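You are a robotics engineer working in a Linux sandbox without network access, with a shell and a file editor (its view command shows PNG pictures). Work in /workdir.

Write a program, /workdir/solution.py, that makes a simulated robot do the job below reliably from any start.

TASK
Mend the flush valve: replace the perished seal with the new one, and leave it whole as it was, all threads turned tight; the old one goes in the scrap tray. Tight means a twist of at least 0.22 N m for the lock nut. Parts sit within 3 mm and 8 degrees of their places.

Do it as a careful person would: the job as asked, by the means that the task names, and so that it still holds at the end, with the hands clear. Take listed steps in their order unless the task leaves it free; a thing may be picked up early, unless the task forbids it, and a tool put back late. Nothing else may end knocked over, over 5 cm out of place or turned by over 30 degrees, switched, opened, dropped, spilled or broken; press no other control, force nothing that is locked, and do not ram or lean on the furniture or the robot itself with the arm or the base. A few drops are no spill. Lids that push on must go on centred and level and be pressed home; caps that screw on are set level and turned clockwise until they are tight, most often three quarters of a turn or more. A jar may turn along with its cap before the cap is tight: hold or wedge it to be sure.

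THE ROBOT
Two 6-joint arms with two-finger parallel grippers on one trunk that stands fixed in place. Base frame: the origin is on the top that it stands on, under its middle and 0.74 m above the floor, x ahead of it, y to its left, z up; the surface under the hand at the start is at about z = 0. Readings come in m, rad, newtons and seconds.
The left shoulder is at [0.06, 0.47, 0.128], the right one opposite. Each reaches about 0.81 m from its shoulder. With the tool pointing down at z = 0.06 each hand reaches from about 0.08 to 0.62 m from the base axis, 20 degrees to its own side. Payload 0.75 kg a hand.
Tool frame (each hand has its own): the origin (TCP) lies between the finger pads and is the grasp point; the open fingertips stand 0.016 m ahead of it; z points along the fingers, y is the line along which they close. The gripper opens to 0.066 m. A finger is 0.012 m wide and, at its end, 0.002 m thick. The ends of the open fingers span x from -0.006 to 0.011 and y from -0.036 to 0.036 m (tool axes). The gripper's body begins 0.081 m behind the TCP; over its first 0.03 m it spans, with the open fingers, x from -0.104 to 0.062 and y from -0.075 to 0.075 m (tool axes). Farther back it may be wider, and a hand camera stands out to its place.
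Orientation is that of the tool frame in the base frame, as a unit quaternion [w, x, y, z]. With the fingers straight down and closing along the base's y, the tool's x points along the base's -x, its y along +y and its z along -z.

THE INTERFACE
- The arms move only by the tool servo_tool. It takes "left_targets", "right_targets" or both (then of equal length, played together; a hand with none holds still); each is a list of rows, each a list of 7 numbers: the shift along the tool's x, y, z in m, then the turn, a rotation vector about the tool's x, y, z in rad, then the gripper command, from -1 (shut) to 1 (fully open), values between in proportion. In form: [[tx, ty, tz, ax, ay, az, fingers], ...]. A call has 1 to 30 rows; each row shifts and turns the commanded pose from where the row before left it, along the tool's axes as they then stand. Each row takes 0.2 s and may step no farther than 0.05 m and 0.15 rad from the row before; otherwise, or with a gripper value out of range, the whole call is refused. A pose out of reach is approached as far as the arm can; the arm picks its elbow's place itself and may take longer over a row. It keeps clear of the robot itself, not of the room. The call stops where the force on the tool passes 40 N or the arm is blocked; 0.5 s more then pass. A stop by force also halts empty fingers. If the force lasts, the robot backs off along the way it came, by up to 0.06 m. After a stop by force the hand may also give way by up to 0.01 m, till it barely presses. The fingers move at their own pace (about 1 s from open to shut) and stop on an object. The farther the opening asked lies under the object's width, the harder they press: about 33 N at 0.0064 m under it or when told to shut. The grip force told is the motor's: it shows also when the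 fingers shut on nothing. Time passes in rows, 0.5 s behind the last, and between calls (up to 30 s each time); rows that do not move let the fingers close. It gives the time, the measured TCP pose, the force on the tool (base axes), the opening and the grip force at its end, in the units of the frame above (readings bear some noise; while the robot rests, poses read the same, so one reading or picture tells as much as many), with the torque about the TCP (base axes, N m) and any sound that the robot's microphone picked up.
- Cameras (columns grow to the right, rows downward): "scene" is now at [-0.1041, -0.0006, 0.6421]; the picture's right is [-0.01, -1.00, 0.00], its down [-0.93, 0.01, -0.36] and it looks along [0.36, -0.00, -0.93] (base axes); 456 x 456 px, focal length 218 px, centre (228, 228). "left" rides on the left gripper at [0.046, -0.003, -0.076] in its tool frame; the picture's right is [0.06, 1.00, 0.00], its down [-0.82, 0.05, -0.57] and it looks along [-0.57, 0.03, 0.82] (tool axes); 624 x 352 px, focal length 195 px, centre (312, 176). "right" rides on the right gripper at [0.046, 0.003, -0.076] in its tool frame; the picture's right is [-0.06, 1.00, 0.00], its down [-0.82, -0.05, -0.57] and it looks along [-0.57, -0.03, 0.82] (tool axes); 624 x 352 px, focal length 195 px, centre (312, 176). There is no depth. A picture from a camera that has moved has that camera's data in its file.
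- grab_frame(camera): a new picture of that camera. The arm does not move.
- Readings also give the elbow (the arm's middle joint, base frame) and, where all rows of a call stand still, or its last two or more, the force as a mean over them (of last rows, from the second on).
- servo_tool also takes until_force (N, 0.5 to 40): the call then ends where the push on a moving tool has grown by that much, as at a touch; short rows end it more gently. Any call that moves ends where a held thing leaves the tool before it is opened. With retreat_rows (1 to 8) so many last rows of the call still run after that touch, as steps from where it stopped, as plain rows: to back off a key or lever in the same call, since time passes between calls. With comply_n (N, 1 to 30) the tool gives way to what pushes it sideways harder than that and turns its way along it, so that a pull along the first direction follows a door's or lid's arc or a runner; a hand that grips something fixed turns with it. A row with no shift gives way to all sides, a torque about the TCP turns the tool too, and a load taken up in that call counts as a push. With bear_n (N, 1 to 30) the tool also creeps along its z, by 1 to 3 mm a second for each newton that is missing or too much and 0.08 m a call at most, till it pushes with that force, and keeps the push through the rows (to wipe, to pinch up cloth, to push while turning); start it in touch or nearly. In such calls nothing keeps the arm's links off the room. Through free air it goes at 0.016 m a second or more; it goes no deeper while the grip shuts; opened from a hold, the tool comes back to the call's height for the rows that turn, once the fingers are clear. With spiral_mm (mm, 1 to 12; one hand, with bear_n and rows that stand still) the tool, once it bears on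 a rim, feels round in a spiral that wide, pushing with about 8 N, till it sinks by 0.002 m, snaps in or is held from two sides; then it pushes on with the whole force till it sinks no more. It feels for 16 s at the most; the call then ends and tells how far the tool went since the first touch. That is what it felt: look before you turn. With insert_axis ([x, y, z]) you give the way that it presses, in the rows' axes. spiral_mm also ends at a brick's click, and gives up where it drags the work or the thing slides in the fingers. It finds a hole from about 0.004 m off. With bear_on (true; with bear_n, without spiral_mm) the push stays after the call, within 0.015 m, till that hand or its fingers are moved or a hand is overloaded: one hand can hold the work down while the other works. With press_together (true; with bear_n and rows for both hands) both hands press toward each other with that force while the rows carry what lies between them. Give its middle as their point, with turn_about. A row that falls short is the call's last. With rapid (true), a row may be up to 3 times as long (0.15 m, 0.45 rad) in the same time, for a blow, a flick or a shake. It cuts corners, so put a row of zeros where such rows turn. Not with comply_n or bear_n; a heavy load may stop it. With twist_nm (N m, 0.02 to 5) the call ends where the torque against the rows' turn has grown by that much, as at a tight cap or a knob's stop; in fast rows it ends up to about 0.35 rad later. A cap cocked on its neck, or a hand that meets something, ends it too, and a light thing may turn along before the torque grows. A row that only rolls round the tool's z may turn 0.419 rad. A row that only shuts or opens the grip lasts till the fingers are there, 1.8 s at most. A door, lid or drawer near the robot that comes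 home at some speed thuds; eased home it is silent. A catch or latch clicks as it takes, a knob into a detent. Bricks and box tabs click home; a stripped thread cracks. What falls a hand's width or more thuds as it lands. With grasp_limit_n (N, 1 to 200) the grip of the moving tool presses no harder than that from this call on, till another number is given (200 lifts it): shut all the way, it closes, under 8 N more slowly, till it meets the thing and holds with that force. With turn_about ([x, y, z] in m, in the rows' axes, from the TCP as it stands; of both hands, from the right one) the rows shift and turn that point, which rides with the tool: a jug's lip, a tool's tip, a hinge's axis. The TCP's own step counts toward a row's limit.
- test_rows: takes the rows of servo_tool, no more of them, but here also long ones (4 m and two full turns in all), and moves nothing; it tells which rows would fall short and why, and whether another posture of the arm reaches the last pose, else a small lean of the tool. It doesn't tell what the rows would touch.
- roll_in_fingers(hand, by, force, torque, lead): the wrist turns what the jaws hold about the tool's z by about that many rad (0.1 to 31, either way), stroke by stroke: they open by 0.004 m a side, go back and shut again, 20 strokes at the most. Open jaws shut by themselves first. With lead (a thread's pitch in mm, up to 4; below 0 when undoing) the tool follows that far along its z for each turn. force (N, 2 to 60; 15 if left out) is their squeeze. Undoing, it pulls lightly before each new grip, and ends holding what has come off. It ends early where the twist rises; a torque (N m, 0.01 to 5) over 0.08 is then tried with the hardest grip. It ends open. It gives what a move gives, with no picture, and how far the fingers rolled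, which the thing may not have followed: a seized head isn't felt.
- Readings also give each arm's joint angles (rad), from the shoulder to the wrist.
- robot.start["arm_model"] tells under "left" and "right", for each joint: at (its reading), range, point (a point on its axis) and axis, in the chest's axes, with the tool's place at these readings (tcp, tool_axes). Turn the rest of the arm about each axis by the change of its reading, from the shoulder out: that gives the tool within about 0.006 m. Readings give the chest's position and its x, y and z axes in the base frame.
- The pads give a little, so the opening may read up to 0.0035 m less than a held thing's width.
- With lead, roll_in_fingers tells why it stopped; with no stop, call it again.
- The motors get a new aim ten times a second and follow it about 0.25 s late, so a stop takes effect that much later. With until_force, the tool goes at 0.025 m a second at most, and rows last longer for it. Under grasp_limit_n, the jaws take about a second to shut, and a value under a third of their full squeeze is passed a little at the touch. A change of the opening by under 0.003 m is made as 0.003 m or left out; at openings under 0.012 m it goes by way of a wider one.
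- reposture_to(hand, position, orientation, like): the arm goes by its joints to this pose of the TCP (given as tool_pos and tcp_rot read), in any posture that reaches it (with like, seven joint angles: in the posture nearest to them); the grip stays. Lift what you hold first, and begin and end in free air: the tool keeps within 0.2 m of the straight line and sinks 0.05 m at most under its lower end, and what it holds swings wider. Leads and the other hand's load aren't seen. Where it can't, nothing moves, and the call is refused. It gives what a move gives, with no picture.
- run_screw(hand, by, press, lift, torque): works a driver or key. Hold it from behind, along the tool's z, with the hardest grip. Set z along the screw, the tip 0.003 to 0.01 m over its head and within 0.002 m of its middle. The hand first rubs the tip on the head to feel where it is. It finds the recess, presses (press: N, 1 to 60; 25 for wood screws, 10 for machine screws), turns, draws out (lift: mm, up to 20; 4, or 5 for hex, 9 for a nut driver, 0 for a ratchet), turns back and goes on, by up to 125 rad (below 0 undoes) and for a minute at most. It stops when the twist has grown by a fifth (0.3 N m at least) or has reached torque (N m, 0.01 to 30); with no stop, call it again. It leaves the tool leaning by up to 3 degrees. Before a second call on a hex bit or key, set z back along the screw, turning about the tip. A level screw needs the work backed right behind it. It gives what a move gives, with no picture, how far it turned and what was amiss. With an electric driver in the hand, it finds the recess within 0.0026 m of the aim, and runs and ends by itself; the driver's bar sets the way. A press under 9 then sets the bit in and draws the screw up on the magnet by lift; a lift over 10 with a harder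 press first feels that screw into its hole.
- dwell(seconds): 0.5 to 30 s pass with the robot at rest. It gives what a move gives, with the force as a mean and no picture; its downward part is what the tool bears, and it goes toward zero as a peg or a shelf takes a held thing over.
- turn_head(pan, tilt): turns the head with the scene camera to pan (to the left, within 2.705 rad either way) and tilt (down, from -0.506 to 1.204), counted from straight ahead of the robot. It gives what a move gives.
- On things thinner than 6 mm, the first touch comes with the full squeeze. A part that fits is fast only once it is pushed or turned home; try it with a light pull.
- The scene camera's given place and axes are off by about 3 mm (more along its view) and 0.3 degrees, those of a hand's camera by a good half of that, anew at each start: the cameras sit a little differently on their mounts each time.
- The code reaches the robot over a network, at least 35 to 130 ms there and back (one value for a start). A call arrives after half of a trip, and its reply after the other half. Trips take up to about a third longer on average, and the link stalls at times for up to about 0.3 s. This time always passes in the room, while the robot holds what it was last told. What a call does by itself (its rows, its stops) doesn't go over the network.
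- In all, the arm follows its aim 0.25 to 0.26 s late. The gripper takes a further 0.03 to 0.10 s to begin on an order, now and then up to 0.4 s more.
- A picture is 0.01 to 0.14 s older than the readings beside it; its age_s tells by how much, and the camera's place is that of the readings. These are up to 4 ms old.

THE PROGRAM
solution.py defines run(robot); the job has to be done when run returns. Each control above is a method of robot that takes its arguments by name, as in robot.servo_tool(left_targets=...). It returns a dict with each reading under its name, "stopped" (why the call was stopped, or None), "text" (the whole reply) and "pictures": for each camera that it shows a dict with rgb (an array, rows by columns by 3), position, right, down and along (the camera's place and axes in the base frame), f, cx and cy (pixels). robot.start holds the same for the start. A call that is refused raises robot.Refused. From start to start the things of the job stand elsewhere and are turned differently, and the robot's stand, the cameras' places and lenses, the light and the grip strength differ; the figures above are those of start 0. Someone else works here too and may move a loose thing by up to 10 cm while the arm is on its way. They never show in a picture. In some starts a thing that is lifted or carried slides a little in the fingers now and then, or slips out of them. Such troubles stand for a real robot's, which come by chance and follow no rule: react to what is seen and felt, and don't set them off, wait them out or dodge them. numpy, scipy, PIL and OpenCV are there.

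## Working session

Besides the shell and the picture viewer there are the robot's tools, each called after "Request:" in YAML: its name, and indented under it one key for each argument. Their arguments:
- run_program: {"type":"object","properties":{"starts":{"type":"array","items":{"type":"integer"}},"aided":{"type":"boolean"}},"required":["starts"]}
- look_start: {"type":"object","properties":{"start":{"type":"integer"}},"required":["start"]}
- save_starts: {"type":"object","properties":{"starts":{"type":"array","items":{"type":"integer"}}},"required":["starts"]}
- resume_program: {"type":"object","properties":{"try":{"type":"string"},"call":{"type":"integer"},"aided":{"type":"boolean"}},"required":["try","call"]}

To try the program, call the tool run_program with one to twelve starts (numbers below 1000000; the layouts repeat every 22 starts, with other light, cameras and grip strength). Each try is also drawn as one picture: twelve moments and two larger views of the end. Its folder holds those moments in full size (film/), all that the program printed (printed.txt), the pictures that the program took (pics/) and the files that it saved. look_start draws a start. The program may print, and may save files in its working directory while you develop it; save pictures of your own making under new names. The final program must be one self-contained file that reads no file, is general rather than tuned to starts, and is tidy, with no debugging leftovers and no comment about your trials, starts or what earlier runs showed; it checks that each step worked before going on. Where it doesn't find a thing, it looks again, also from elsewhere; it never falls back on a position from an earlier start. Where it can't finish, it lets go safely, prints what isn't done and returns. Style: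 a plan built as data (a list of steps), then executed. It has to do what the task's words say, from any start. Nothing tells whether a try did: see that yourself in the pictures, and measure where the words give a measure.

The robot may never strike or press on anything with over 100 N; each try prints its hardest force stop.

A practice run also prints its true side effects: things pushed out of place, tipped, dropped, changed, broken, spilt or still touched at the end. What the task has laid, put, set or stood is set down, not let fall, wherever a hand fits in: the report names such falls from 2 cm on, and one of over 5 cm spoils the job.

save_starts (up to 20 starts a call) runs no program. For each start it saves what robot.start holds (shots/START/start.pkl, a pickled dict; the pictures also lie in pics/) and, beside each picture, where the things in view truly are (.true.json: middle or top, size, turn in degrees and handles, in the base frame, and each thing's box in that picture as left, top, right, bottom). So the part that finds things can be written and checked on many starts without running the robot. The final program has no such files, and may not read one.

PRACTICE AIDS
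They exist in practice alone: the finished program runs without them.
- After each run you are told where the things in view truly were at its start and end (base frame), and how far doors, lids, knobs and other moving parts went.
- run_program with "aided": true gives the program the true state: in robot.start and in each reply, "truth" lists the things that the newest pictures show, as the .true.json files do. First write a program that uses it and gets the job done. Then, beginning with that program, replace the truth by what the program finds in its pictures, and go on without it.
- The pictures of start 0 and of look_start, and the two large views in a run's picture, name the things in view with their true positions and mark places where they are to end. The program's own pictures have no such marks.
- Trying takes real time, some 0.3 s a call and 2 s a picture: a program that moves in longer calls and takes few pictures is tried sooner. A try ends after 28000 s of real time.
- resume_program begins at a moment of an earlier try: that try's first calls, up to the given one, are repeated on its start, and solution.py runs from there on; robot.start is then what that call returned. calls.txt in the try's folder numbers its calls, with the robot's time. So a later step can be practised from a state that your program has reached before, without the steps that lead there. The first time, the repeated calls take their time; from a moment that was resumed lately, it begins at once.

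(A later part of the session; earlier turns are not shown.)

```bash
cd /workdir && cat src/a_head* src/b_shapes* src/b_sizes* src/c_fit*
```

```text
"""Mends a flush valve: strips it down, swaps the seal, builds it up again and tightens the nut.

Everything is located by fitting the outlines of the known parts to the camera pictures. The
same fits teach a Kalman filter how far each arm truly is from its joint readings.
"""
from collections import namedtuple
from contextlib import suppress
from itertools import product

import cv2
import numpy as np
from scipy.linalg import block_diag
from scipy.ndimage import gaussian_filter1d
from scipy.spatial.transform import Rotation

cv2.setNumThreads(1)
MM = 1e-3
DEG = np.pi / 180
UP = np.array([0.0, 0.0, 1.0])


# ---------------------------------------------------------------- geometry

def turn(vector):
    return cv2.Rodrigues(np.asarray(vector, float))[0]


def turn_of(matrix):
    return Rotation.from_matrix(matrix).as_rotvec()


def norm(vector):
    return float(np.linalg.norm(vector))


def flat(point):
    return np.array([point[0], point[1], 0.0])


def bearing(vector):
    return float(np.arctan2(vector[1], vector[0]))


def wrap(angle):
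    return (angle + np.pi) % (2 * np.pi) - np.pi


def toward(heading):
    return np.array([np.cos(heading), np.sin(heading), 0.0])


def squared_up(matrix):
    u, _, vt = np.linalg.svd(np.array(matrix, float))
    return u @ vt


def cross_matrix(v):
    return np.array([[0, -v[2], v[1]], [v[2], 0, -v[0]], [-v[1], v[0], 0]])


def lever(arm):
    """Carries a small (shift, turn) about one point over to the point that lies `arm` from it."""
    return np.block([[np.eye(3), -cross_matrix(arm)], [np.zeros((3, 3)), np.eye(3)]])


def carried(cov, arm):
    return lever(arm) @ cov @ lever(arm).T


def spread(shift, rise, tilt, spin):
    """Covariance of a pose from its sideways, upward, tilting and spinning deviations."""
    return np.diag(np.array([shift, shift, rise, tilt, tilt, spin]) ** 2) + 1e-12 * np.eye(6)


class Pose:
    """A place p with axes R."""

    def __init__(self, p=(0, 0, 0), R=None):
        self.p = np.array(p, float)
        self.R = np.eye(3) if R is None else np.array(R, float)

    def __matmul__(self, other):
        return Pose(self.p + self.R @ other.p, self.R @ other.R)

    def __add__(self, shift):
        return Pose(self.p + shift, self.R)

    def inverse(self):
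        return Pose(-self.R.T @ self.p, self.R.T)

    def carry(self, points):
        return points @ self.R.T + self.p

    def nudged(self, delta):
        return Pose(self.p + delta[:3], turn(delta[3:]) @ self.R)

    def minus(self, other):
        return np.r_[self.p - other.p, turn_of(self.R @ other.R.T)]

    def lean(self):
        return float(np.arccos(np.clip(self.R[2, 2], -1, 1)))

    def tipping(self):
        """The shortest turn that takes the vertical to the z axis."""
        return turn(self.lean() * toward(bearing(self.R[:, 2]) + np.pi / 2))

    def yaw(self):
        return bearing(self.R[:, 0])


def upright(place, yaw=0.0):
    return Pose(place, turn(yaw * UP))


def hand_axes(heading, tilt=0.0):
    """Fingers down, the camera side facing away from `heading`; a tilt leans that side upward."""
    return turn([0, 0, heading]) @ turn([0, tilt, 0]) @ np.diag([-1.0, 1.0, -1.0])


# ---------------------------------------------------------------- the things of the job

class Shape:
    """An outline in mm above a thing's foot: drums (r, low, high), rims (r, height), lines and studs."""

    def __init__(self, drums=(), rims=(), lines=(), studs=(), play=0.0, pace=4.0):
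        self.drums = np.array(drums, float).reshape(-1, 3) * MM
        self.rims = np.array(rims, float).reshape(-1, 2) * MM
        self.lines = np.array(lines, float).reshape(-1, 2, 3) * MM
        self.studs = np.array(studs, float).reshape(-1, 4) * MM
        self.play, self.pace = play * MM, pace * MM

    def edges(self, eye):
        """The outline from `eye`, as a list of (points, tangents)."""
        found = [stroke(a, b, self.pace) for a, b in self.lines] + [arc(r, z) for r, z in self.rims]
        found += [(arc(r, z)[0] + (x, y, 0), arc(r, z)[1]) for x, y, r, z in self.studs]
        facing, distance = bearing(eye), norm(eye[:2])
        for r, low, high in self.drums:
            half = np.arccos(r / max(distance, r))
            near, far = (facing - half, facing + half), (facing + half, facing + 2 * np.pi - half)
            found.append(arc(r, high, *(far if eye[2] > high else near)))
            found.append(arc(r, low, *(far if eye[2] < low else near)))
            for side in near if half else ():
                found.append(stroke(r * toward(side) + low * UP, r * toward(side) + high * UP, self.pace))
        return found

    def hulls(self):
        """For each drum, points whose convex hull it is."""
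        return [np.vstack([arc(r, low)[0], arc(r, high)[0]]) for r, low, high in self.drums]

    def rested(self, place, axes):
        """The pose with these axes that touches the level of `place` and has its middle above it."""
        points = np.vstack(self.hulls()) @ axes.T
        return Pose(place - flat(axes[:, 2] * self.drums[-1, 2] / 2) - points[:, 2].min() * UP, axes)


class Screen(Shape):
    """Drums that hide what lies behind them and have no outline of their own."""

    def edges(self, eye):
        return []


def arc(r, z, first=0.0, last=2 * np.pi):
    count = int((last - first) * (4 + 250 * r))
    a = first + (last - first) * (np.arange(count) + 0.5) / max(count, 1)
    return np.c_[r * np.cos(a), r * np.sin(a), z + 0 * a], np.c_[-np.sin(a), np.cos(a), 0 * a]


def stroke(a, b, pace):
    along = np.linspace(0, 1, int(norm(b - a) / pace) + 2)[1:-1, None]
    return a + along * (b - a), np.tile((b - a) / norm(b - a), (len(along), 1))


def rectangle(x, y, z, cut):
    return ([[(s * x, cut - y, z), (s * x, y - cut, z)] for s in (-1, 1)]
            + [[(cut - x, s * y, z), (x - cut, s * y, z)] for s in (-1, 1)])


PLATE = np.array([60.1, 74.4])
SHAPES = {
    'stand': Shape([(40, 13.8, 31.5), (6, 56, 166.2), (3.8, 168, 187)], [(3.15, 188)], rectangle(*PLATE, 13.2, 5),
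                   [(x, y, 3.3, 15.6) for x in (-40.4, 40.4) for y in (-50.6, 50.6)]),
    'tray': Shape(lines=rectangle(65, 50, 27.5, 14)),
    'old seal': Shape([(28.8, 0.5, 4)], [(6.4, 4.6)], play=0.5),
    'new seal': Shape([(28.8, 0.5, 4)], [(6.4, 4.6)], play=0.5),
    'tube': Shape([(27.4, 0, 2.5), (13.7, 1, 98.8)], [(6.8, 99.8)], play=0.5),
    'cage': Shape([(35.9, 1.5, 47.3), (24, 44, 79)], [(14.5, 79.8)], play=0.6),
    'float': Shape([(28, 1.9, 22.1)], [(14.55, 22.2)], play=0.8),
    'head': Shape([(23, 0, 18.9)], [(4.5, 19), (14.7, 0)], play=0.7),
    'nut': Shape([(16.1, 0.9, 13.4)], [(4.6, 14)], play=0.1),
}

# Hue and its tolerance in degrees, range of saturation, range of brightness beside the table's.
# Where the saturation may be zero, nearly white pixels count whatever their hue.
COLOURS = {
    'table': (110, 42, 0.06, 0.31, 0.25, 1.5),
    'stand': (212, 30, 0.06, 0.80, 0.30, 1.25),
    'tray': (52, 14, 0.28, 1.00, 0.90, 9.0),
    'old seal': (42, 30, 0.10, 0.58, 0.20, 0.85),
    'new seal': (9, 14, 0.40, 1.00, 0.60, 9.0),
    'tube': (40, 35, 0.00, 0.36, 0.55, 9.0),
    'cage': (0, 75, 0.00, 0.24, 0.60, 9.0),
    'float': (210, 18, 0.33, 1.00, 0.50, 9.0),
    'head': (130, 18, 0.25, 1.00, 0.45, 9.0),
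    'nut': (0, 180, 0.00, 0.14, 0.10, 0.85),
}

# The width under the fingers and the height; how far above the foot the TCP takes it from above, and
# the fingertips take it at a slant; the height of the foot when the part is home, and the heights of
# the foot where its bore can catch on the way there.
Part = namedtuple('Part', 'width height grip waist seat gates')
PARTS = {
    'old seal': Part(0.058, 0.0045, 0.0150, 0.0022, 0.0563, (0.188, 0.167)),
    'new seal': Part(0.058, 0.0045, 0.0150, 0.0022, 0.0563, (0.188, 0.167)),
    'tube': Part(0.027, 0.100, 0.089, 0.080, 0.0608, (0.188, 0.167)),
    'cage': Part(0.048, 0.080, 0.083, 0.068, 0.034, (0.114,)),
    'float': Part(0.056, 0.024, 0.021, 0.012, 0.114, (0.161,)),
    'head': Part(0.046, 0.020, 0.020, 0.010, 0.153, (0.172,)),
    'nut': Part(0.032, 0.014, 0.0195, 0.007, 0.173, (0.188,)),
}
ROD_TOP = 0.188
PITCH = 0.00125
PEG_SHOULDER = 0.0243
PLATE_TOP = 0.015
TRAY_FLOOR = 0.003


# ---------------------------------------------------------------- fitting outlines to a picture

class View:
    """A picture, the pose of its camera and the pixels that something nearer covers."""

    def __init__(self, picture, camera):
        rgb = balanced(picture['rgb'].astype(np.float32) / 255)
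        self.lab = cv2.GaussianBlur(cv2.cvtColor(np.minimum(0.62 * rgb, 1), cv2.COLOR_RGB2Lab), (0, 0), 0.6)
        self.hsv = cv2.cvtColor(rgb, cv2.COLOR_RGB2HSV)
        self.f = picture['f']
        self.centre = np.array([picture['cx'], picture['cy']]) - 0.5
        self.camera = camera
        self.covered = np.zeros(rgb.shape[:2], bool)

    def depth(self, points):
        return (points - self.camera.p) @ self.camera.R[:, 2]

    def pixels(self, points):
        c = (points - self.camera.p) @ self.camera.R
        return c[..., :2] / np.maximum(c[..., 2:], 1e-3) * self.f + self.centre

    def silhouette(self, pose, hulls, margin=0):
        """The pixels within the convex hull of any of these sets of points."""
        mask = np.zeros(self.covered.shape, np.uint8)
        for points in hulls:
            hull = cv2.convexHull(np.clip(self.pixels(pose.carry(points)), -5000, 5000).round().astype(np.int32))
            cv2.fillConvexPoly(mask, hull, 1)
            cv2.polylines(mask, [hull], True, 1, max(2 * margin, 1))
        return mask > 0

    def cover(self, pose, hulls, margin=3):
        """Marks a thing as hiding what lies behind it."""
        self.covered |= self.silhouette(pose, hulls, margin)

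    def shows(self, points):
        uv = self.pixels(points)
        height, width = self.covered.shape
        inside = (self.depth(points) > 0.02) & (uv > 3).all(-1) & (uv < (width - 4, height - 4)).all(-1)
        u, v = uv[inside].round().astype(int).T
        inside[inside] = ~self.covered[v, u]
        return inside

    def sample(self, uv):
        uv = uv.astype(np.float32)
        return cv2.remap(self.lab, uv[..., 0], uv[..., 1], cv2.INTER_CUBIC, borderMode=cv2.BORDER_REPLICATE)


def balanced(rgb):
    """A picture with its exposure and colour cast set by the green of the table, whose brightness becomes 1."""
    hue, saturation, value = cv2.split(cv2.cvtColor(rgb, cv2.COLOR_RGB2HSV))
    table = (abs(hue - 118) < 45) & (abs(saturation - 0.2) < 0.1) & (value > 0.4 * np.percentile(value, 85))
    scale = (0.87, 1.0, 0.835) / np.median(rgb[table], axis=0) if table.sum() > 500 else 1.6
    return (rgb * scale).astype(np.float32)


def camera_pose(picture):
    return Pose(picture['position'], squared_up([picture['right'], picture['down'], picture['along']]).T)


def behind(points, eye, drums, skin=0.0007):
    """Which points lie within or behind one of these drums, which share the z axis."""
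    ray = eye - points
    rise = np.where(abs(ray[:, 2]) < 1e-9, 1e-9, ray[:, 2])
    nearest = -(points[:, :2] * ray[:, :2]).sum(1) / np.maximum((ray[:, :2] ** 2).sum(1), 1e-12)
    hidden = np.zeros(len(points), bool)
    for r, low, high in drums:
        a, b = (low - points[:, 2]) / rise, (high - skin - points[:, 2]) / rise
        first, last = np.maximum(np.minimum(a, b), 0), np.minimum(np.maximum(a, b), 1)
        closest = points[:, :2] + np.clip(nearest, first, last)[:, None] * ray[:, :2]
        hidden |= (first < last) & (np.linalg.norm(closest, axis=1) < r - skin)
    return hidden


class Outline:
    """The edge points that a view should show of a stack of (shape, height), and how they move."""

    def __init__(self, view, stack, pose):
        eye = pose.R.T @ (view.camera.p - pose.p)
        edges = [(points + z * UP, tangents, k) for k, (shape, z) in enumerate(stack)
                 for points, tangents in shape.edges(eye - z * UP)]
        local, tangents = (np.vstack([edge[i] for edge in edges]) for i in (0, 1))
        edge_of = np.repeat(np.arange(len(edges)), [len(edge[0]) for edge in edges])
        drums = np.vstack([shape.drums + (0, z, z) for shape, z in stack])
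        points = pose.carry(local)
        keep = view.shows(points) & ~behind(local, eye, drums)
        points, tangents = points[keep], tangents[keep] @ pose.R.T
        self.view, self.count, self.edge = view, len(points), edge_of[keep]
        self.piece = np.array([edge[2] for edge in edges])[self.edge]
        self.uv = view.pixels(points)
        along = view.pixels(points + 1e-4 * tangents) - self.uv
        self.along = along / (np.linalg.norm(along, axis=1, keepdims=True) + 1e-12)
        self.normal = self.along[:, ::-1] * (1, -1)
        slant = -(self.normal * (self.uv - view.centre)).sum(1) / view.f
        pull = np.c_[self.normal, slant] @ view.camera.R.T * (view.f / view.depth(points))[:, None]
        self.slope = np.c_[pull, np.cross(points - pose.p, pull)]

    def contrast(self, reach):
        """The colour gradient across each point, every half pixel out to `reach`."""
        offsets = np.arange(-reach - 1, reach + 1.01, 0.5)
        line = self.uv[:, None] + offsets[:, None] * self.normal[:, None]
        profile = sum(self.view.sample(line + k * self.along[:, None]) for k in (-1, 0, 1)) / 3
        return offsets[1:-1], np.linalg.norm(profile[:, 2:] - profile[:, :-2], axis=2)

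    def candidates(self, reach):
        """Offset and strength of the three strongest edges across each point."""
        offsets, g = self.contrast(reach)
        left, middle, right = g[:, :-2], g[:, 1:-1], g[:, 2:]
        strength = np.where((middle >= left) & (middle > right) & (middle > 2.5), middle, 0)
        places = offsets[1:-1] + 0.25 * (left - right) / np.minimum(left - 2 * middle + right, -1e-6)
        best = np.argsort(-strength, axis=1)[:, :3]
        return np.take_along_axis(places, best, 1), np.take_along_axis(strength, best, 1)


def rough_fit(view, stack, pose, prior):
    """A cross-entropy search, within the prior, for the pose that puts most points on edges."""
    outline = Outline(view, stack, pose)
    if outline.count < 12:
        return pose
    play = np.sqrt(((outline.slope @ prior) * outline.slope).sum(1))
    reach = int(np.clip(3 * np.percentile(play, 90), 4, 36))
    offsets, g = outline.contrast(reach)
    g = np.minimum(g, 12)
    weight = np.linalg.inv(prior)
    random = np.random.default_rng(0)
    mean, cov = np.zeros(6), prior
    for blur in (4, 3, 3, 2, 2, 1.5, 1):
        smooth = gaussian_filter1d(g, blur, axis=1)
        tries = random.multivariate_normal(mean, cov, 900, check_valid='ignore')
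        index = np.clip(((tries @ outline.slope.T - offsets[0]) * 2).round().astype(int), 0, len(offsets) - 1)
        score = smooth[np.arange(outline.count), index].mean(1) - 0.03 * ((tries @ weight) * tries).sum(1)
        elite = tries[np.argsort(-score)[:45]]
        mean, cov = elite.mean(0), np.cov(elite.T) * 1.3
    return pose.nudged(mean)


class Fit:
    """The pose of a stack in a view, given a guess and its covariance.

    Beside the pose it solves for each loose part's play and for a small bias of each edge, so
    that `cov` is honest. `overall` is the share that was found of the outline's `count` points,
    and `sharpness` the same with faint edges counting less.
    """

    def __init__(self, view, stack, guess, prior, seed=None):
        start = (guess, prior) if seed is None else (guess.nudged(seed), prior / 6)
        self.pose, self.cov = rough_fit(view, stack, *start), prior
        for gate in (3.0, 2.0, 1.5):
            outline = Outline(view, stack, self.pose)
            if outline.count < 20:
                self.overall = self.sharpness = self.count = 0
                break
            self.improve(outline, stack, guess, prior, gate)
        self.delta = self.pose.minus(guess)
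        self.surprise = float(self.delta @ np.linalg.solve(prior, self.delta))

    def improve(self, outline, stack, guess, prior, gate):
        columns, deviations = [outline.slope], []
        for k, (shape, _) in enumerate(stack):
            columns.append(outline.slope[:, :2] * (outline.piece == k)[:, None])
            deviations += [shape.play * (k > 0) + 1e-6] * 2
        edges = np.unique(outline.edge)
        slope = np.hstack(columns + [outline.edge[:, None] == edges])
        stiffness = block_diag(np.linalg.inv(prior), np.diag(1 / np.r_[deviations, np.full(len(edges), 0.3)] ** 2))
        spent = np.r_[self.pose.minus(guess), np.zeros(len(stiffness) - 6)]
        places, strengths = outline.candidates(gate + 2)
        rows, step = np.arange(outline.count), np.zeros(len(stiffness))
        for _ in range(6):
            misses = places - (slope @ step)[:, None]
            pick = np.argmax(np.sqrt(strengths) * np.exp(-2 * np.minimum(abs(misses) / gate, 5) ** 2), 1)
            miss, strength = misses[rows, pick], strengths[rows, pick]
            weight = np.minimum(strength / 10, 1) * np.maximum(1 - (miss / gate) ** 2, 0) ** 2 / 0.5 ** 2
            cov = np.linalg.inv(slope.T @ (slope * weight[:, None]) + stiffness)
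            step = step + cov @ (slope.T @ (weight * miss) - stiffness @ (spent + step))
        found = (abs(miss) < 1) & (strength > 0)
        self.pose, self.cov, self.overall = self.pose.nudged(step[:6]), cov[:6, :6], found.mean()
        self.shifts = step[6:6 + 2 * len(stack)].reshape(-1, 2)
        self.sharpness = (found * np.minimum(strength / 20, 1)).mean()
        self.count = outline.count
        self.debug = (outline, miss + (slope @ step) - outline.slope @ step[:6], strength, found, step)


def wide_fit(view, stack, guess, prior):
    """The best of the fits from starting points all over a wide prior."""
    seeds = np.random.default_rng(0).multivariate_normal(np.zeros(6), 1.5 * prior, 24, check_valid='ignore')
    return max((Fit(view, stack, guess, prior, seed) for seed in (None, *seeds)),
               key=lambda fit: fit.sharpness - 0.003 * fit.surprise)
```

```bash
cd /workdir && cat src/d_find* src/e_belief* src/f_arm*
```

```text
# ---------------------------------------------------------------- finding things by their colour

CELL = 0.004
CELLS = np.stack(np.broadcast_arrays(*np.mgrid[-0.05:0.62:CELL, -0.70:0.70:CELL], 0.0), -1)
SHOULDERS = {'right': np.array([0.06, -0.47, 0.0]), 'left': np.array([0.06, 0.47, 0.0])}
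MAST = (-0.015, 0.0, 0.05, 1.0)


def distances(place):
    """How far each cell of the table is from this place."""
    return np.linalg.norm(CELLS - flat(place), axis=2)


def coloured(view, name):
    """The pixels that have this thing's colour."""
    hue, saturation, value = cv2.split(view.hsv)
    middle, tolerance, pale, deep, dark, bright = COLOURS[name]
    tinted = (abs((hue - middle + 180) % 360 - 180) <= tolerance) | (pale == 0) & (saturation < 0.09)
    return tinted & (saturation >= pale) & (saturation <= deep) & (value >= dark) & (value <= bright) & ~view.covered


def tinted(view, name, pose):
    """Whether the picture has a part's colour where it would show the part at this pose."""
    shape = SHAPES[name]
    points = pose.carry(arc((shape.drums[-1, 0] + shape.rims[0, 0]) / 2, PARTS[name].waist)[0])
    u, v = view.pixels(points[view.shows(points)]).round().astype(int).T
    return len(u) > 0 and coloured(view, name)[v, u].mean() > 0.3


def likeness(view, name, pose):
    """The overlap, from 0 to 1, of a part's silhouette at this pose and the patch of its colour there."""
    inside, seen = view.silhouette(pose, SHAPES[name].hulls()), coloured(view, name)
    near = cv2.distanceTransform((~inside).astype(np.uint8), cv2.DIST_L2, 3) < 0.3 * np.sqrt(inside.sum())
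    return (seen & inside).sum() / max((seen & near | inside & ~view.covered).sum(), 30)


def chart(view, names, height):
    """For each cell of the table, whether the view shows the colour of one of these things at that height over it."""
    points = CELLS + height * UP
    uv = view.pixels(points).astype(np.float32)
    mask = np.any([coloured(view, name) for name in names], axis=0)
    seen = cv2.remap(mask.astype(np.float32), uv[..., 0], uv[..., 1], cv2.INTER_LINEAR)
    return seen * (view.depth(points) > 0.02)


def patches(view, name, radius, height, area):
    """The likeliest places in an area of the table of a patch of this thing's colour and size."""
    reach = int(1.6 * radius / CELL) + 1
    distance = np.hypot(*np.mgrid[-reach:reach + 1, -reach:reach + 1]) * CELL
    disc, ring = distance <= radius, (distance > 1.15 * radius) & (distance <= 1.6 * radius)
    grounds = ['table', 'tray', 'stand'] if name in PARTS else ['table']
    score, table = (cv2.filter2D(chart(view, names, height), -1, kernel, borderType=cv2.BORDER_CONSTANT)
                    for names, kernel in (([name], disc / disc.sum() - 0.7 * ring / ring.sum()),
                                          (grounds, ring / ring.sum())))
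    robot = (distances(MAST) < 0.06) | (np.minimum(*map(distances, SHOULDERS.values())) < 0.115)
    score[(table < 0.1) | robot | ~area] = 0
    places = []
    while score.max() > 0.2 and len(places) < 6:
        places.append(CELLS[np.unravel_index(score.argmax(), score.shape)])
        score[distances(places[-1]) < 1.6 * radius] = 0
    return places


def elbow_room(view):
    """For each cell, how far it is from anything that isn't bare table."""
    bare = cv2.medianBlur((chart(view, ['table'], 0.0) > 0.4).astype(np.uint8), 3)
    return cv2.distanceTransform(bare, cv2.DIST_L2, 5) * CELL


# ---------------------------------------------------------------- what is believed

class Belief:
    """One Kalman filter over named blocks of six small errors: those of the arms and of the things."""

    def __init__(self):
        self.blocks, self.mean, self.cov = {}, np.zeros(0), np.zeros((0, 0))

    def __getitem__(self, name):
        return self.mean[self.blocks[name]]

    def reset(self, name, cov, mean=0.0):
        if name not in self.blocks:
            self.blocks[name] = slice(len(self.mean), len(self.mean) + 6)
            self.mean, self.cov = np.pad(self.mean, (0, 6)), np.pad(self.cov, (0, 6))
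        self.loosen(name, cov, keep=0.0)
        self.mean[self.blocks[name]] = mean

    def loosen(self, name, cov, keep=1.0):
        block = self.blocks[name]
        self.mean[block] *= keep
        self.cov[block] *= keep
        self.cov[:, block] *= keep
        self.cov[block, block] += cov

    def stacked(self, slopes):
        matrix = np.zeros((6, len(self.mean)))
        for name, slope in slopes.items():
            matrix[:, self.blocks[name]] = slope
        return matrix

    def doubt(self, slopes):
        """The covariance of a pose that depends on the blocks with these slopes."""
        matrix = self.stacked(slopes)
        return matrix @ self.cov @ matrix.T

    def learn(self, slopes, prior, fit):
        gain = self.cov @ self.stacked(slopes).T @ np.linalg.inv(prior)
        self.mean += gain @ fit.delta
        self.cov += gain @ (fit.cov - prior) @ gain.T
        self.cov = (self.cov + self.cov.T) / 2


# ---------------------------------------------------------------- the arms

JOINTS = [0, 1, 3, 4, 5, 6]
DEAD_BAND = np.array([5.5, 9.0, 8.5, 2.0, 3.5, 5.0]) / 1000
OPEN = 0.066

# One finger in mm, from its inner face: the edges that the hand's camera sees, and its hull.
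FINGER_EDGES = np.array([
    [(8.37, 3.11, 13.81), (17.41, 22.13, -30.51)], [(9.08, 0.15, 15.73), (2.1, 0.01, 15.52)],
    [(-2.17, 0.22, 13.55), (-24.49, 6.31, -47.93)], [(12.27, 8.26, -45.89), (19.29, 9.42, -53.59)],
    [(16.62, 9.1, -55.04), (2.11, 8.53, -55.34)], [(6.8, 4.07, -25.52), (8.1, 8.52, -41.64)]])
FINGER_HULL = np.array([(9, 0, 16), (8, 3, 15), (-3, 0, 15), (-25, 6, -48), (8, 4, -25), (18, 23, -30),
                        (20, 9, -54), (22, 45, -45), (-25, 45, -60)])
FINGERTIP = np.array([(10, 0, 15.5), (0.5, 0, 15.5), (-2.5, 0, 13.5)])

# Balls (x, y, z, radius) in mm that enclose a finger and the rest of the hand.
FINGER_BALLS = np.array([(4, 2, 9, 7), (1, 6, -8, 11), (-2, 12, -30, 18), (0, 22, -58, 26)])
HAND_BALLS = np.array([(-80, 0, -125, 29), (-40, 0, -110, 29), (0, -48, -105, 27), (0, 0, -108, 27),
                       (0, 48, -105, 27), (44, 0, -95, 19), (0, 0, -155, 40)])


class Trouble(Exception):
    """An attempt went wrong."""


def both_fingers(points, width):
    """Points of one finger, in mm, set out on both fingers at this opening."""
    right = np.array(points, float)
    right[..., 1] += width / 2 / MM
    left = right.copy()
    left[..., 1] *= -1
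    return np.concatenate([right, left])


def headroom(tool):
    """How far the hand's body is above the table."""
    return (tool.carry(HAND_BALLS[:, :3] * MM)[:, 2] - HAND_BALLS[:, 3] * MM).min()


class Chain:
    """The kinematics of one arm."""

    def __init__(self, start, hand):
        model, chest = start['arm_model'][hand], np.array(start['chest position'])
        self.at, self.range, points, axes = (np.array(model[key])[JOINTS] for key in ('at', 'range', 'point', 'axis'))
        self.points, self.axes = points + chest, axes / np.linalg.norm(axes, axis=1, keepdims=True)
        self.tool = Pose(model['tcp'] + chest, squared_up(model['tool_axes']).T)
        self.roll_sense = np.sign(self.axes[5] @ self.tool.R[:, 2])

    def forward(self, q):
        """The tool's pose, its Jacobian and a point on each joint."""
        link, axes, points = Pose(), np.zeros((6, 3)), np.zeros((6, 3))
        for j, (axis, point) in enumerate(zip(self.axes, self.points)):
            axes[j], points[j] = link.R @ axis, link.carry(point)
            swing = turn(axis * (q[j] - self.at[j]))
            link = link @ Pose(point - swing @ point, swing)
        tool = link @ self.tool
        return tool, np.vstack([np.cross(axes, tool.p - points).T, axes.T]), points

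    def inverse(self, pose, q):
        for _ in range(30):
            tool, jacobian, _ = self.forward(q)
            miss = pose.minus(tool)
            if norm(miss) < 2e-5:
                return q
            step = np.linalg.solve(jacobian.T @ jacobian + 1e-5 * np.eye(6), jacobian.T @ miss)
            q = q + step * min(1, 0.3 / abs(step).max())
        raise Trouble('a pose is out of reach')

    def radial(self, point):
        return bearing(point - self.points[0])

    def posture(self, pose):
        """The joint angles for a pose, with the elbow up and the wrist bent down."""
        q = np.array([self.axes[0, 2] * self.radial(pose.p), 0.3, 1.4, 0, 1.4, 0])
        q[5] = self.roll_sense * bearing(self.forward(q)[0].R.T @ pose.R[:, 0])
        q = self.inverse(pose, q)
        q[5] = wrap(q[5])
        within = (q > self.range[:, 0] + 0.08).all() and (q < self.range[:, 1] - 0.08).all()
        if not (within and 0.3 < q[2] < 2.6 and q[4] > 0.35):
            raise Trouble('a pose is awkward for the arm')
        return q

    def loads(self, q):
        """Roughly, the torque of the arm's weight on each joint."""
        tool, jacobian, points = self.forward(q)
        weights = [(1, (points[1] + points[2]) / 2, 9.8), (2, (points[2] + points[4]) / 2, 9.8),
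                   (5, (points[4] + tool.p) / 2 - 0.01 * tool.R[:, 0], 8.8)]
        return sum((jacobian[3:].T * np.cross(centre - points, -weight * UP)).sum(1) * (np.arange(6) <= last)
                   for last, centre, weight in weights)


class Arm:
    """An arm whose poses are the true ones as far as they are known, and the camera on its hand.

    The joints stick, so each one is aimed past its goal by half of its dead band; `middle` is how
    far the aim lies from a joint when it rests in the middle of that band.
    """

    LOCAL = spread(0.0006, 0.0006, 0.003, 0.003)
    JITTER = spread(0.00015, 0.0002, 0.0015, 0.0015)

    def __init__(self, robot, hand, belief):
        self.robot, self.hand, self.belief = robot, hand, belief
        self.chain, self.opening, self.lost = Chain(robot.start, hand), OPEN, {}
        self.read(robot.start)
        self.start_afresh()
        self.held = self.span = self.tilt = self.hold = self.usual_hold = self.first_hold = None
        belief.reset((hand, 'offset'), np.diag([14, 8, 12, 35, 16, 45]) ** 2 / 1e6, [0, 0, 0.01, 0, 0, 0])
        belief.reset((hand, 'flex'), np.diag([1, 1, 2, 6, 4, 2]) ** 2 / 1e6, [0, 0, -0.002, 0, 0.008, 0])
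        belief.reset((hand, 'local'), self.LOCAL)
        self.find_mount()

    def start_afresh(self):
        """Counts further rows from where the arm rests, for when its aim isn't known."""
        self.aim, self.command = self.q, self.chain.forward(self.q)[0]
        self.middle, self.fresh = np.zeros(6), True

    def read(self, reply):
        self.q = np.array(reply[self.hand + '_joint angles'])[JOINTS]
        self.force, self.torque = (np.array(reply[self.hand + key]) for key in ('_contact_force', '_ft_torque'))
        self.width, self.squeeze = reply[self.hand + '_grip_width'], reply[self.hand + '_grip_force']

    def twist(self):
        """The torque against a clockwise roll, friction of the wrist included."""
        return -self.torque @ self.chain.forward(self.q)[0].R[:, 2]

    def find_mount(self):
        """Finds where the camera sits on the hand from the fingers' outline in its first picture."""
        start = self.robot.start
        picture, quaternion = start['pictures'][self.hand], start[self.hand + '_tcp_rot']
        tool = Pose(start[self.hand + '_tool_pos'], Rotation.from_quat(np.roll(quaternion, -1)).as_matrix())
        told = tool.inverse() @ camera_pose(picture)
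        fingers = Shape(lines=both_fingers(FINGER_EDGES, self.width), pace=1.5)
        prior = spread(0.002, 0.002, 0.003, 0.003)
        fit = Fit(View(picture, told), [(fingers, 0)], Pose(), carried(prior, -told.p))
        self.camera_seat = fit.pose.inverse() @ told if fit.overall > 0.6 else told
        self.belief.reset((self.hand, 'mount'), spread(0.0004, 0.0007, 0.002, 0.002) if fit.overall > 0.6 else prior)

    # ---- where the hand truly is

    def error(self, q):
        return self.belief[self.hand, 'offset'] + self.belief[self.hand, 'flex'] * self.chain.loads(q)

    def tool(self):
        return self.chain.forward(self.q + self.error(self.q))[0].nudged(self.belief[self.hand, 'local'])

    def mount(self):
        return self.camera_seat.nudged(self.belief[self.hand, 'mount'])

    def camera(self):
        return self.tool() @ self.mount()

    def grip(self):
        """The held thing's pose in the tool frame."""
        return self.mount() @ self.hold

    def load(self):
        """The held thing's pose."""
        return self.camera() @ self.hold

    def joints(self, pose, near):
        """The readings at which the tool truly has this pose."""
        error = self.error(near)
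        true = self.chain.inverse(pose.nudged(-self.belief[self.hand, 'local']), near + error)
        return true - self.error(true - error)

    def slopes(self, point):
        """How this arm's errors displace a thing that its camera sees at `point`."""
        tool, jacobian, _ = self.chain.forward(self.q + self.error(self.q))
        back = -lever(point - tool.p)
        return {(self.hand, 'offset'): back @ jacobian, (self.hand, 'flex'): back @ jacobian * self.chain.loads(self.q),
                (self.hand, 'local'): back,
                (self.hand, 'mount'): -lever(point - self.camera().p) @ block_diag(tool.R, tool.R)}

    def balls(self, q, width):
        """Balls (x, y, z, radius) that enclose the forearm, the hand and what it holds."""
        tool, _, points = self.chain.forward(q)
        hand = np.vstack([HAND_BALLS, both_fingers(FINGER_BALLS, width)]) * MM
        if self.held:
            rim = arc(SHAPES[self.held].drums[0, 0] - 0.006, 0.006)[0][::6]
            hand = np.vstack([hand, np.c_[self.grip().carry(rim), np.full(len(rim), 0.007)]])
        forearm = np.c_[np.linspace(points[2], points[4], 7), np.full(7, 0.036)]
        return np.vstack([forearm, np.c_[tool.carry(hand[:, :3]), hand[:, 3]]])

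    # ---- moving

    def send(self, rows, **options):
        """Plays rows of (shift, turn, opening). Returns why they were stopped, if they were."""
        before = self.q
        rows = [[*map(float, row[:6]), float(np.clip(row[6] / (OPEN / 2) - 1, -1, 1))] for row in rows]
        for first in range(0, len(rows), 30):
            try:
                reply = self.robot.servo_tool(**{self.hand + '_targets': rows[first:first + 30]}, **options)
            except self.robot.Refused as refusal:
                self.start_afresh()
                raise Trouble('a move was refused (%s)' % refusal) from refusal
            self.read(reply)
            if reply['stopped']:
                break
        keep = np.exp(-norm((self.q - before)[:5]) / 0.8)
        self.belief.loosen((self.hand, 'local'), (1 - keep ** 2) * self.LOCAL, keep)
        if reply['stopped'] or 'out of reach' in reply['text'] or abs(self.aim - self.middle - self.q)[:5].max() > 0.08:
            self.start_afresh()
        if self.held and (self.width < self.span - 0.005 or 'left the tool' in reply['text']):
            name, self.held = self.held, None
            self.lost[name] = self.tool().p
            raise Trouble('the %s slipped out of the fingers' % name)
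        return reply['stopped']

    def follow(self, goals, touching=False, **options):
        """Moves the joints through these angles, against their friction."""
        rows, at, way, aim = [], self.q, np.zeros(6), self.q + self.middle
        for goal in goals:
            moves = abs(goal - at) > 0.0012
            way, at = np.where(moves, np.sign(goal - at), way), np.where(moves, goal, at)
            aim = np.where(way != 0, goal + self.middle + way * DEAD_BAND, aim)
            start, step = self.command, self.chain.forward(aim)[0].minus(self.command)
            count = int(max(norm(step[:3]) / 0.048, norm(step[3:]) / 0.147)) + 1
            for k in range(1, count + 1):
                pose = start.nudged(step * k / count)
                row = self.command.inverse() @ pose
                rows.append([*row.p, *turn_of(row.R), self.opening])
                self.command = pose
        before, self.aim = self.q, aim
        stopped = self.send(rows, **options)
        was, now, wanted = (self.chain.forward(q)[0].p[2] for q in (before, self.q, goals[-1]))
        arrived = abs(now - wanted) < 0.1 * abs(was - wanted)
        unloaded = self.fresh and abs(now - was) > 0.015 and abs(self.force[2]) < 6.5
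        if not stopped and (not touching or arrived or unloaded):
            self.learn_middle(self.q - before, way)
        return stopped

    def learn_middle(self, travel, way):
        lag = self.aim - self.q
        trust = 0.9 if self.fresh else min(0.4 + 3 * norm(travel), 0.9)
        moved = (abs(travel) > 0.0015) & (way != 0)
        self.middle = self.middle + trust * moved * (lag - way * DEAD_BAND - self.middle)
        self.middle = np.clip(self.middle, lag - DEAD_BAND - 0.003, lag + DEAD_BAND + 0.003)
        self.fresh = self.fresh and not moved[1:3].all()

    def move(self, *poses, pace=0.03, touching=False, **options):
        """Takes the tool in straight lines through these poses, by `pace` in each row at most."""
        goals, here, q = [], self.tool(), self.q
        for pose in poses:
            way = pose.minus(here)
            count = int(max(norm(way[:3]) / pace, norm(way[3:]) / 0.13)) + 1
            for k in range(1, count + 1):
                q = self.joints(here.nudged(way * k / count), q)
                goals.append(q)
            here = pose
        return self.follow(goals, touching, **options)

    def blocked(self, goal):
        """Whether something keeps the tool from this pose."""
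        miss = self.tool().p - goal.p
        return norm(miss) > 0.015 or miss[2] > 0.006 and self.force[2] > 13

    def settle(self, goal, tip=(0, 0, 0), within=0.0006):
        """Corrects until the point `tip` of the tool lies where the goal has it; the wrist does the fine work."""
        for count in range(6):
            tool = self.tool()
            point = tool.carry(np.array(tip))
            miss = goal.carry(np.array(tip)) - point
            level = abs(miss[2]) < 0.0018 and norm(goal.minus(tool)[3:5]) < 0.016
            if level and norm(miss[:2]) < within + 0.00015 * count:
                return
            if level and norm(miss[:2]) < 0.0018:
                wrist = (lever(point - tool.p) @ self.chain.forward(self.q)[1])[:2, 3:5]
                step = np.linalg.solve(wrist.T @ wrist + 1e-3 * np.eye(2), wrist.T @ miss[:2])
                self.follow([self.q + np.r_[0, 0, 0, step, 0]])
            elif self.move(goal) or self.blocked(goal):
                raise Trouble('something is in the way of the %s hand' % self.hand)

    def press(self, depth):
        """Aims this far below where the tool rests, which pushes with about 2 N for each mm."""
        return self.move(self.tool() + -depth * UP, touching=True)

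    def relax(self):
        self.follow([self.q])

    def roll_angle(self):
        return self.chain.roll_sense * self.q[5]

    def roll(self, angle, pace=0.41, **options):
        """Turns the hand about the tool's z; above zero is clockwise, seen from the wrist."""
        count = int(abs(angle) / pace) + 1
        self.aim = self.aim + np.r_[np.zeros(5), self.chain.roll_sense * angle]
        self.command = self.command @ Pose(R=turn(angle * UP))
        return self.send([[0, 0, 0, 0, 0, angle / count, self.opening]] * count, **options)

    def set_opening(self, opening):
        self.opening = min(opening, OPEN)
        self.send([[0, 0, 0, 0, 0, 0, self.opening]])

    def take(self, name, pose, tilt=0.0, hardest=False):
        """Shuts the fingers on a part that lies at this pose, the hand being tilted so far from its axis."""
        width = PARTS[name].width
        self.set_opening(0.0 if hardest else width - 0.010)
        if self.squeeze < 10 or not -0.0055 < self.width - width < 0.003:
            self.set_opening(width + 0.016)
            raise Trouble('the fingers missed the %s' % name)
        grip = self.tool().inverse() @ pose
        grip.p[1] -= grip.carry(PARTS[name].waist * UP)[1]
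        self.held, self.span, self.tilt = name, self.width, tilt
        self.hold = self.usual_hold = self.first_hold = self.mount().inverse() @ grip

    def askew(self):
        """Whether the held part has slid or swung in the fingers by more than can be made up for."""
        change = self.first_hold.inverse() @ self.hold
        return norm(change.p) > 0.008 or change.lean() > 8 * DEG

    def let_go(self):
        name, self.held = self.held, None
        if name:
            self.set_opening(PARTS[name].width + 0.014)

    # ---- looking

    def look(self, screens=()):
        """A view from the hand with the fingers and their load marked; the load's pose is measured anew."""
        view = View(self.robot.grab_frame(camera=self.hand)['pictures'][self.hand], self.camera())
        view.cover(self.tool(), np.split(both_fingers(FINGER_HULL, self.width) * MM, 2), margin=2)
        if self.held:
            self.measure_load(view, [(SHAPES[self.held], 0), *screens])
            view.cover(self.load(), SHAPES[self.held].hulls())
        return view

    def measure_load(self, view, stack):
        """Fits the held part where it usually is, or else where it may have slid or swung to."""
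        tool, usual = self.tool(), view.camera @ self.usual_hold

        def slack(*deviations):
            axes = block_diag(tool.R, tool.R)
            return carried(axes @ np.diag(deviations) ** 2 @ axes.T, usual.p - tool.p)

        fit = Fit(view, stack, usual, slack(0.0015, 0.0006, 0.0015, 0.006, 0.025, 0.006))
        if fit.overall < 0.8 or fit.surprise > 8:
            loose = slack(0.0045, 0.0018, 0.0045, 0.012, 0.04, 0.012)
            slid = max((Fit(view, stack, usual + drop * UP, loose) for drop in np.arange(-0.024, 0.007, 0.006)),
                       key=lambda each: each.sharpness)
            swung = wide_fit(view, stack, usual, slack(0.003, 0.001, 0.003, 0.01, 0.25, 0.01))
            rival = swung if swung.overall > slid.overall + 0.12 else slid
            if rival.overall > max(0.75, fit.overall - 0.03):
                fit, self.usual_hold = rival, view.camera.inverse() @ rival.pose
        self.debug = fit
        if fit.overall > 0.7:
            self.hold = view.camera.inverse() @ fit.pose
```

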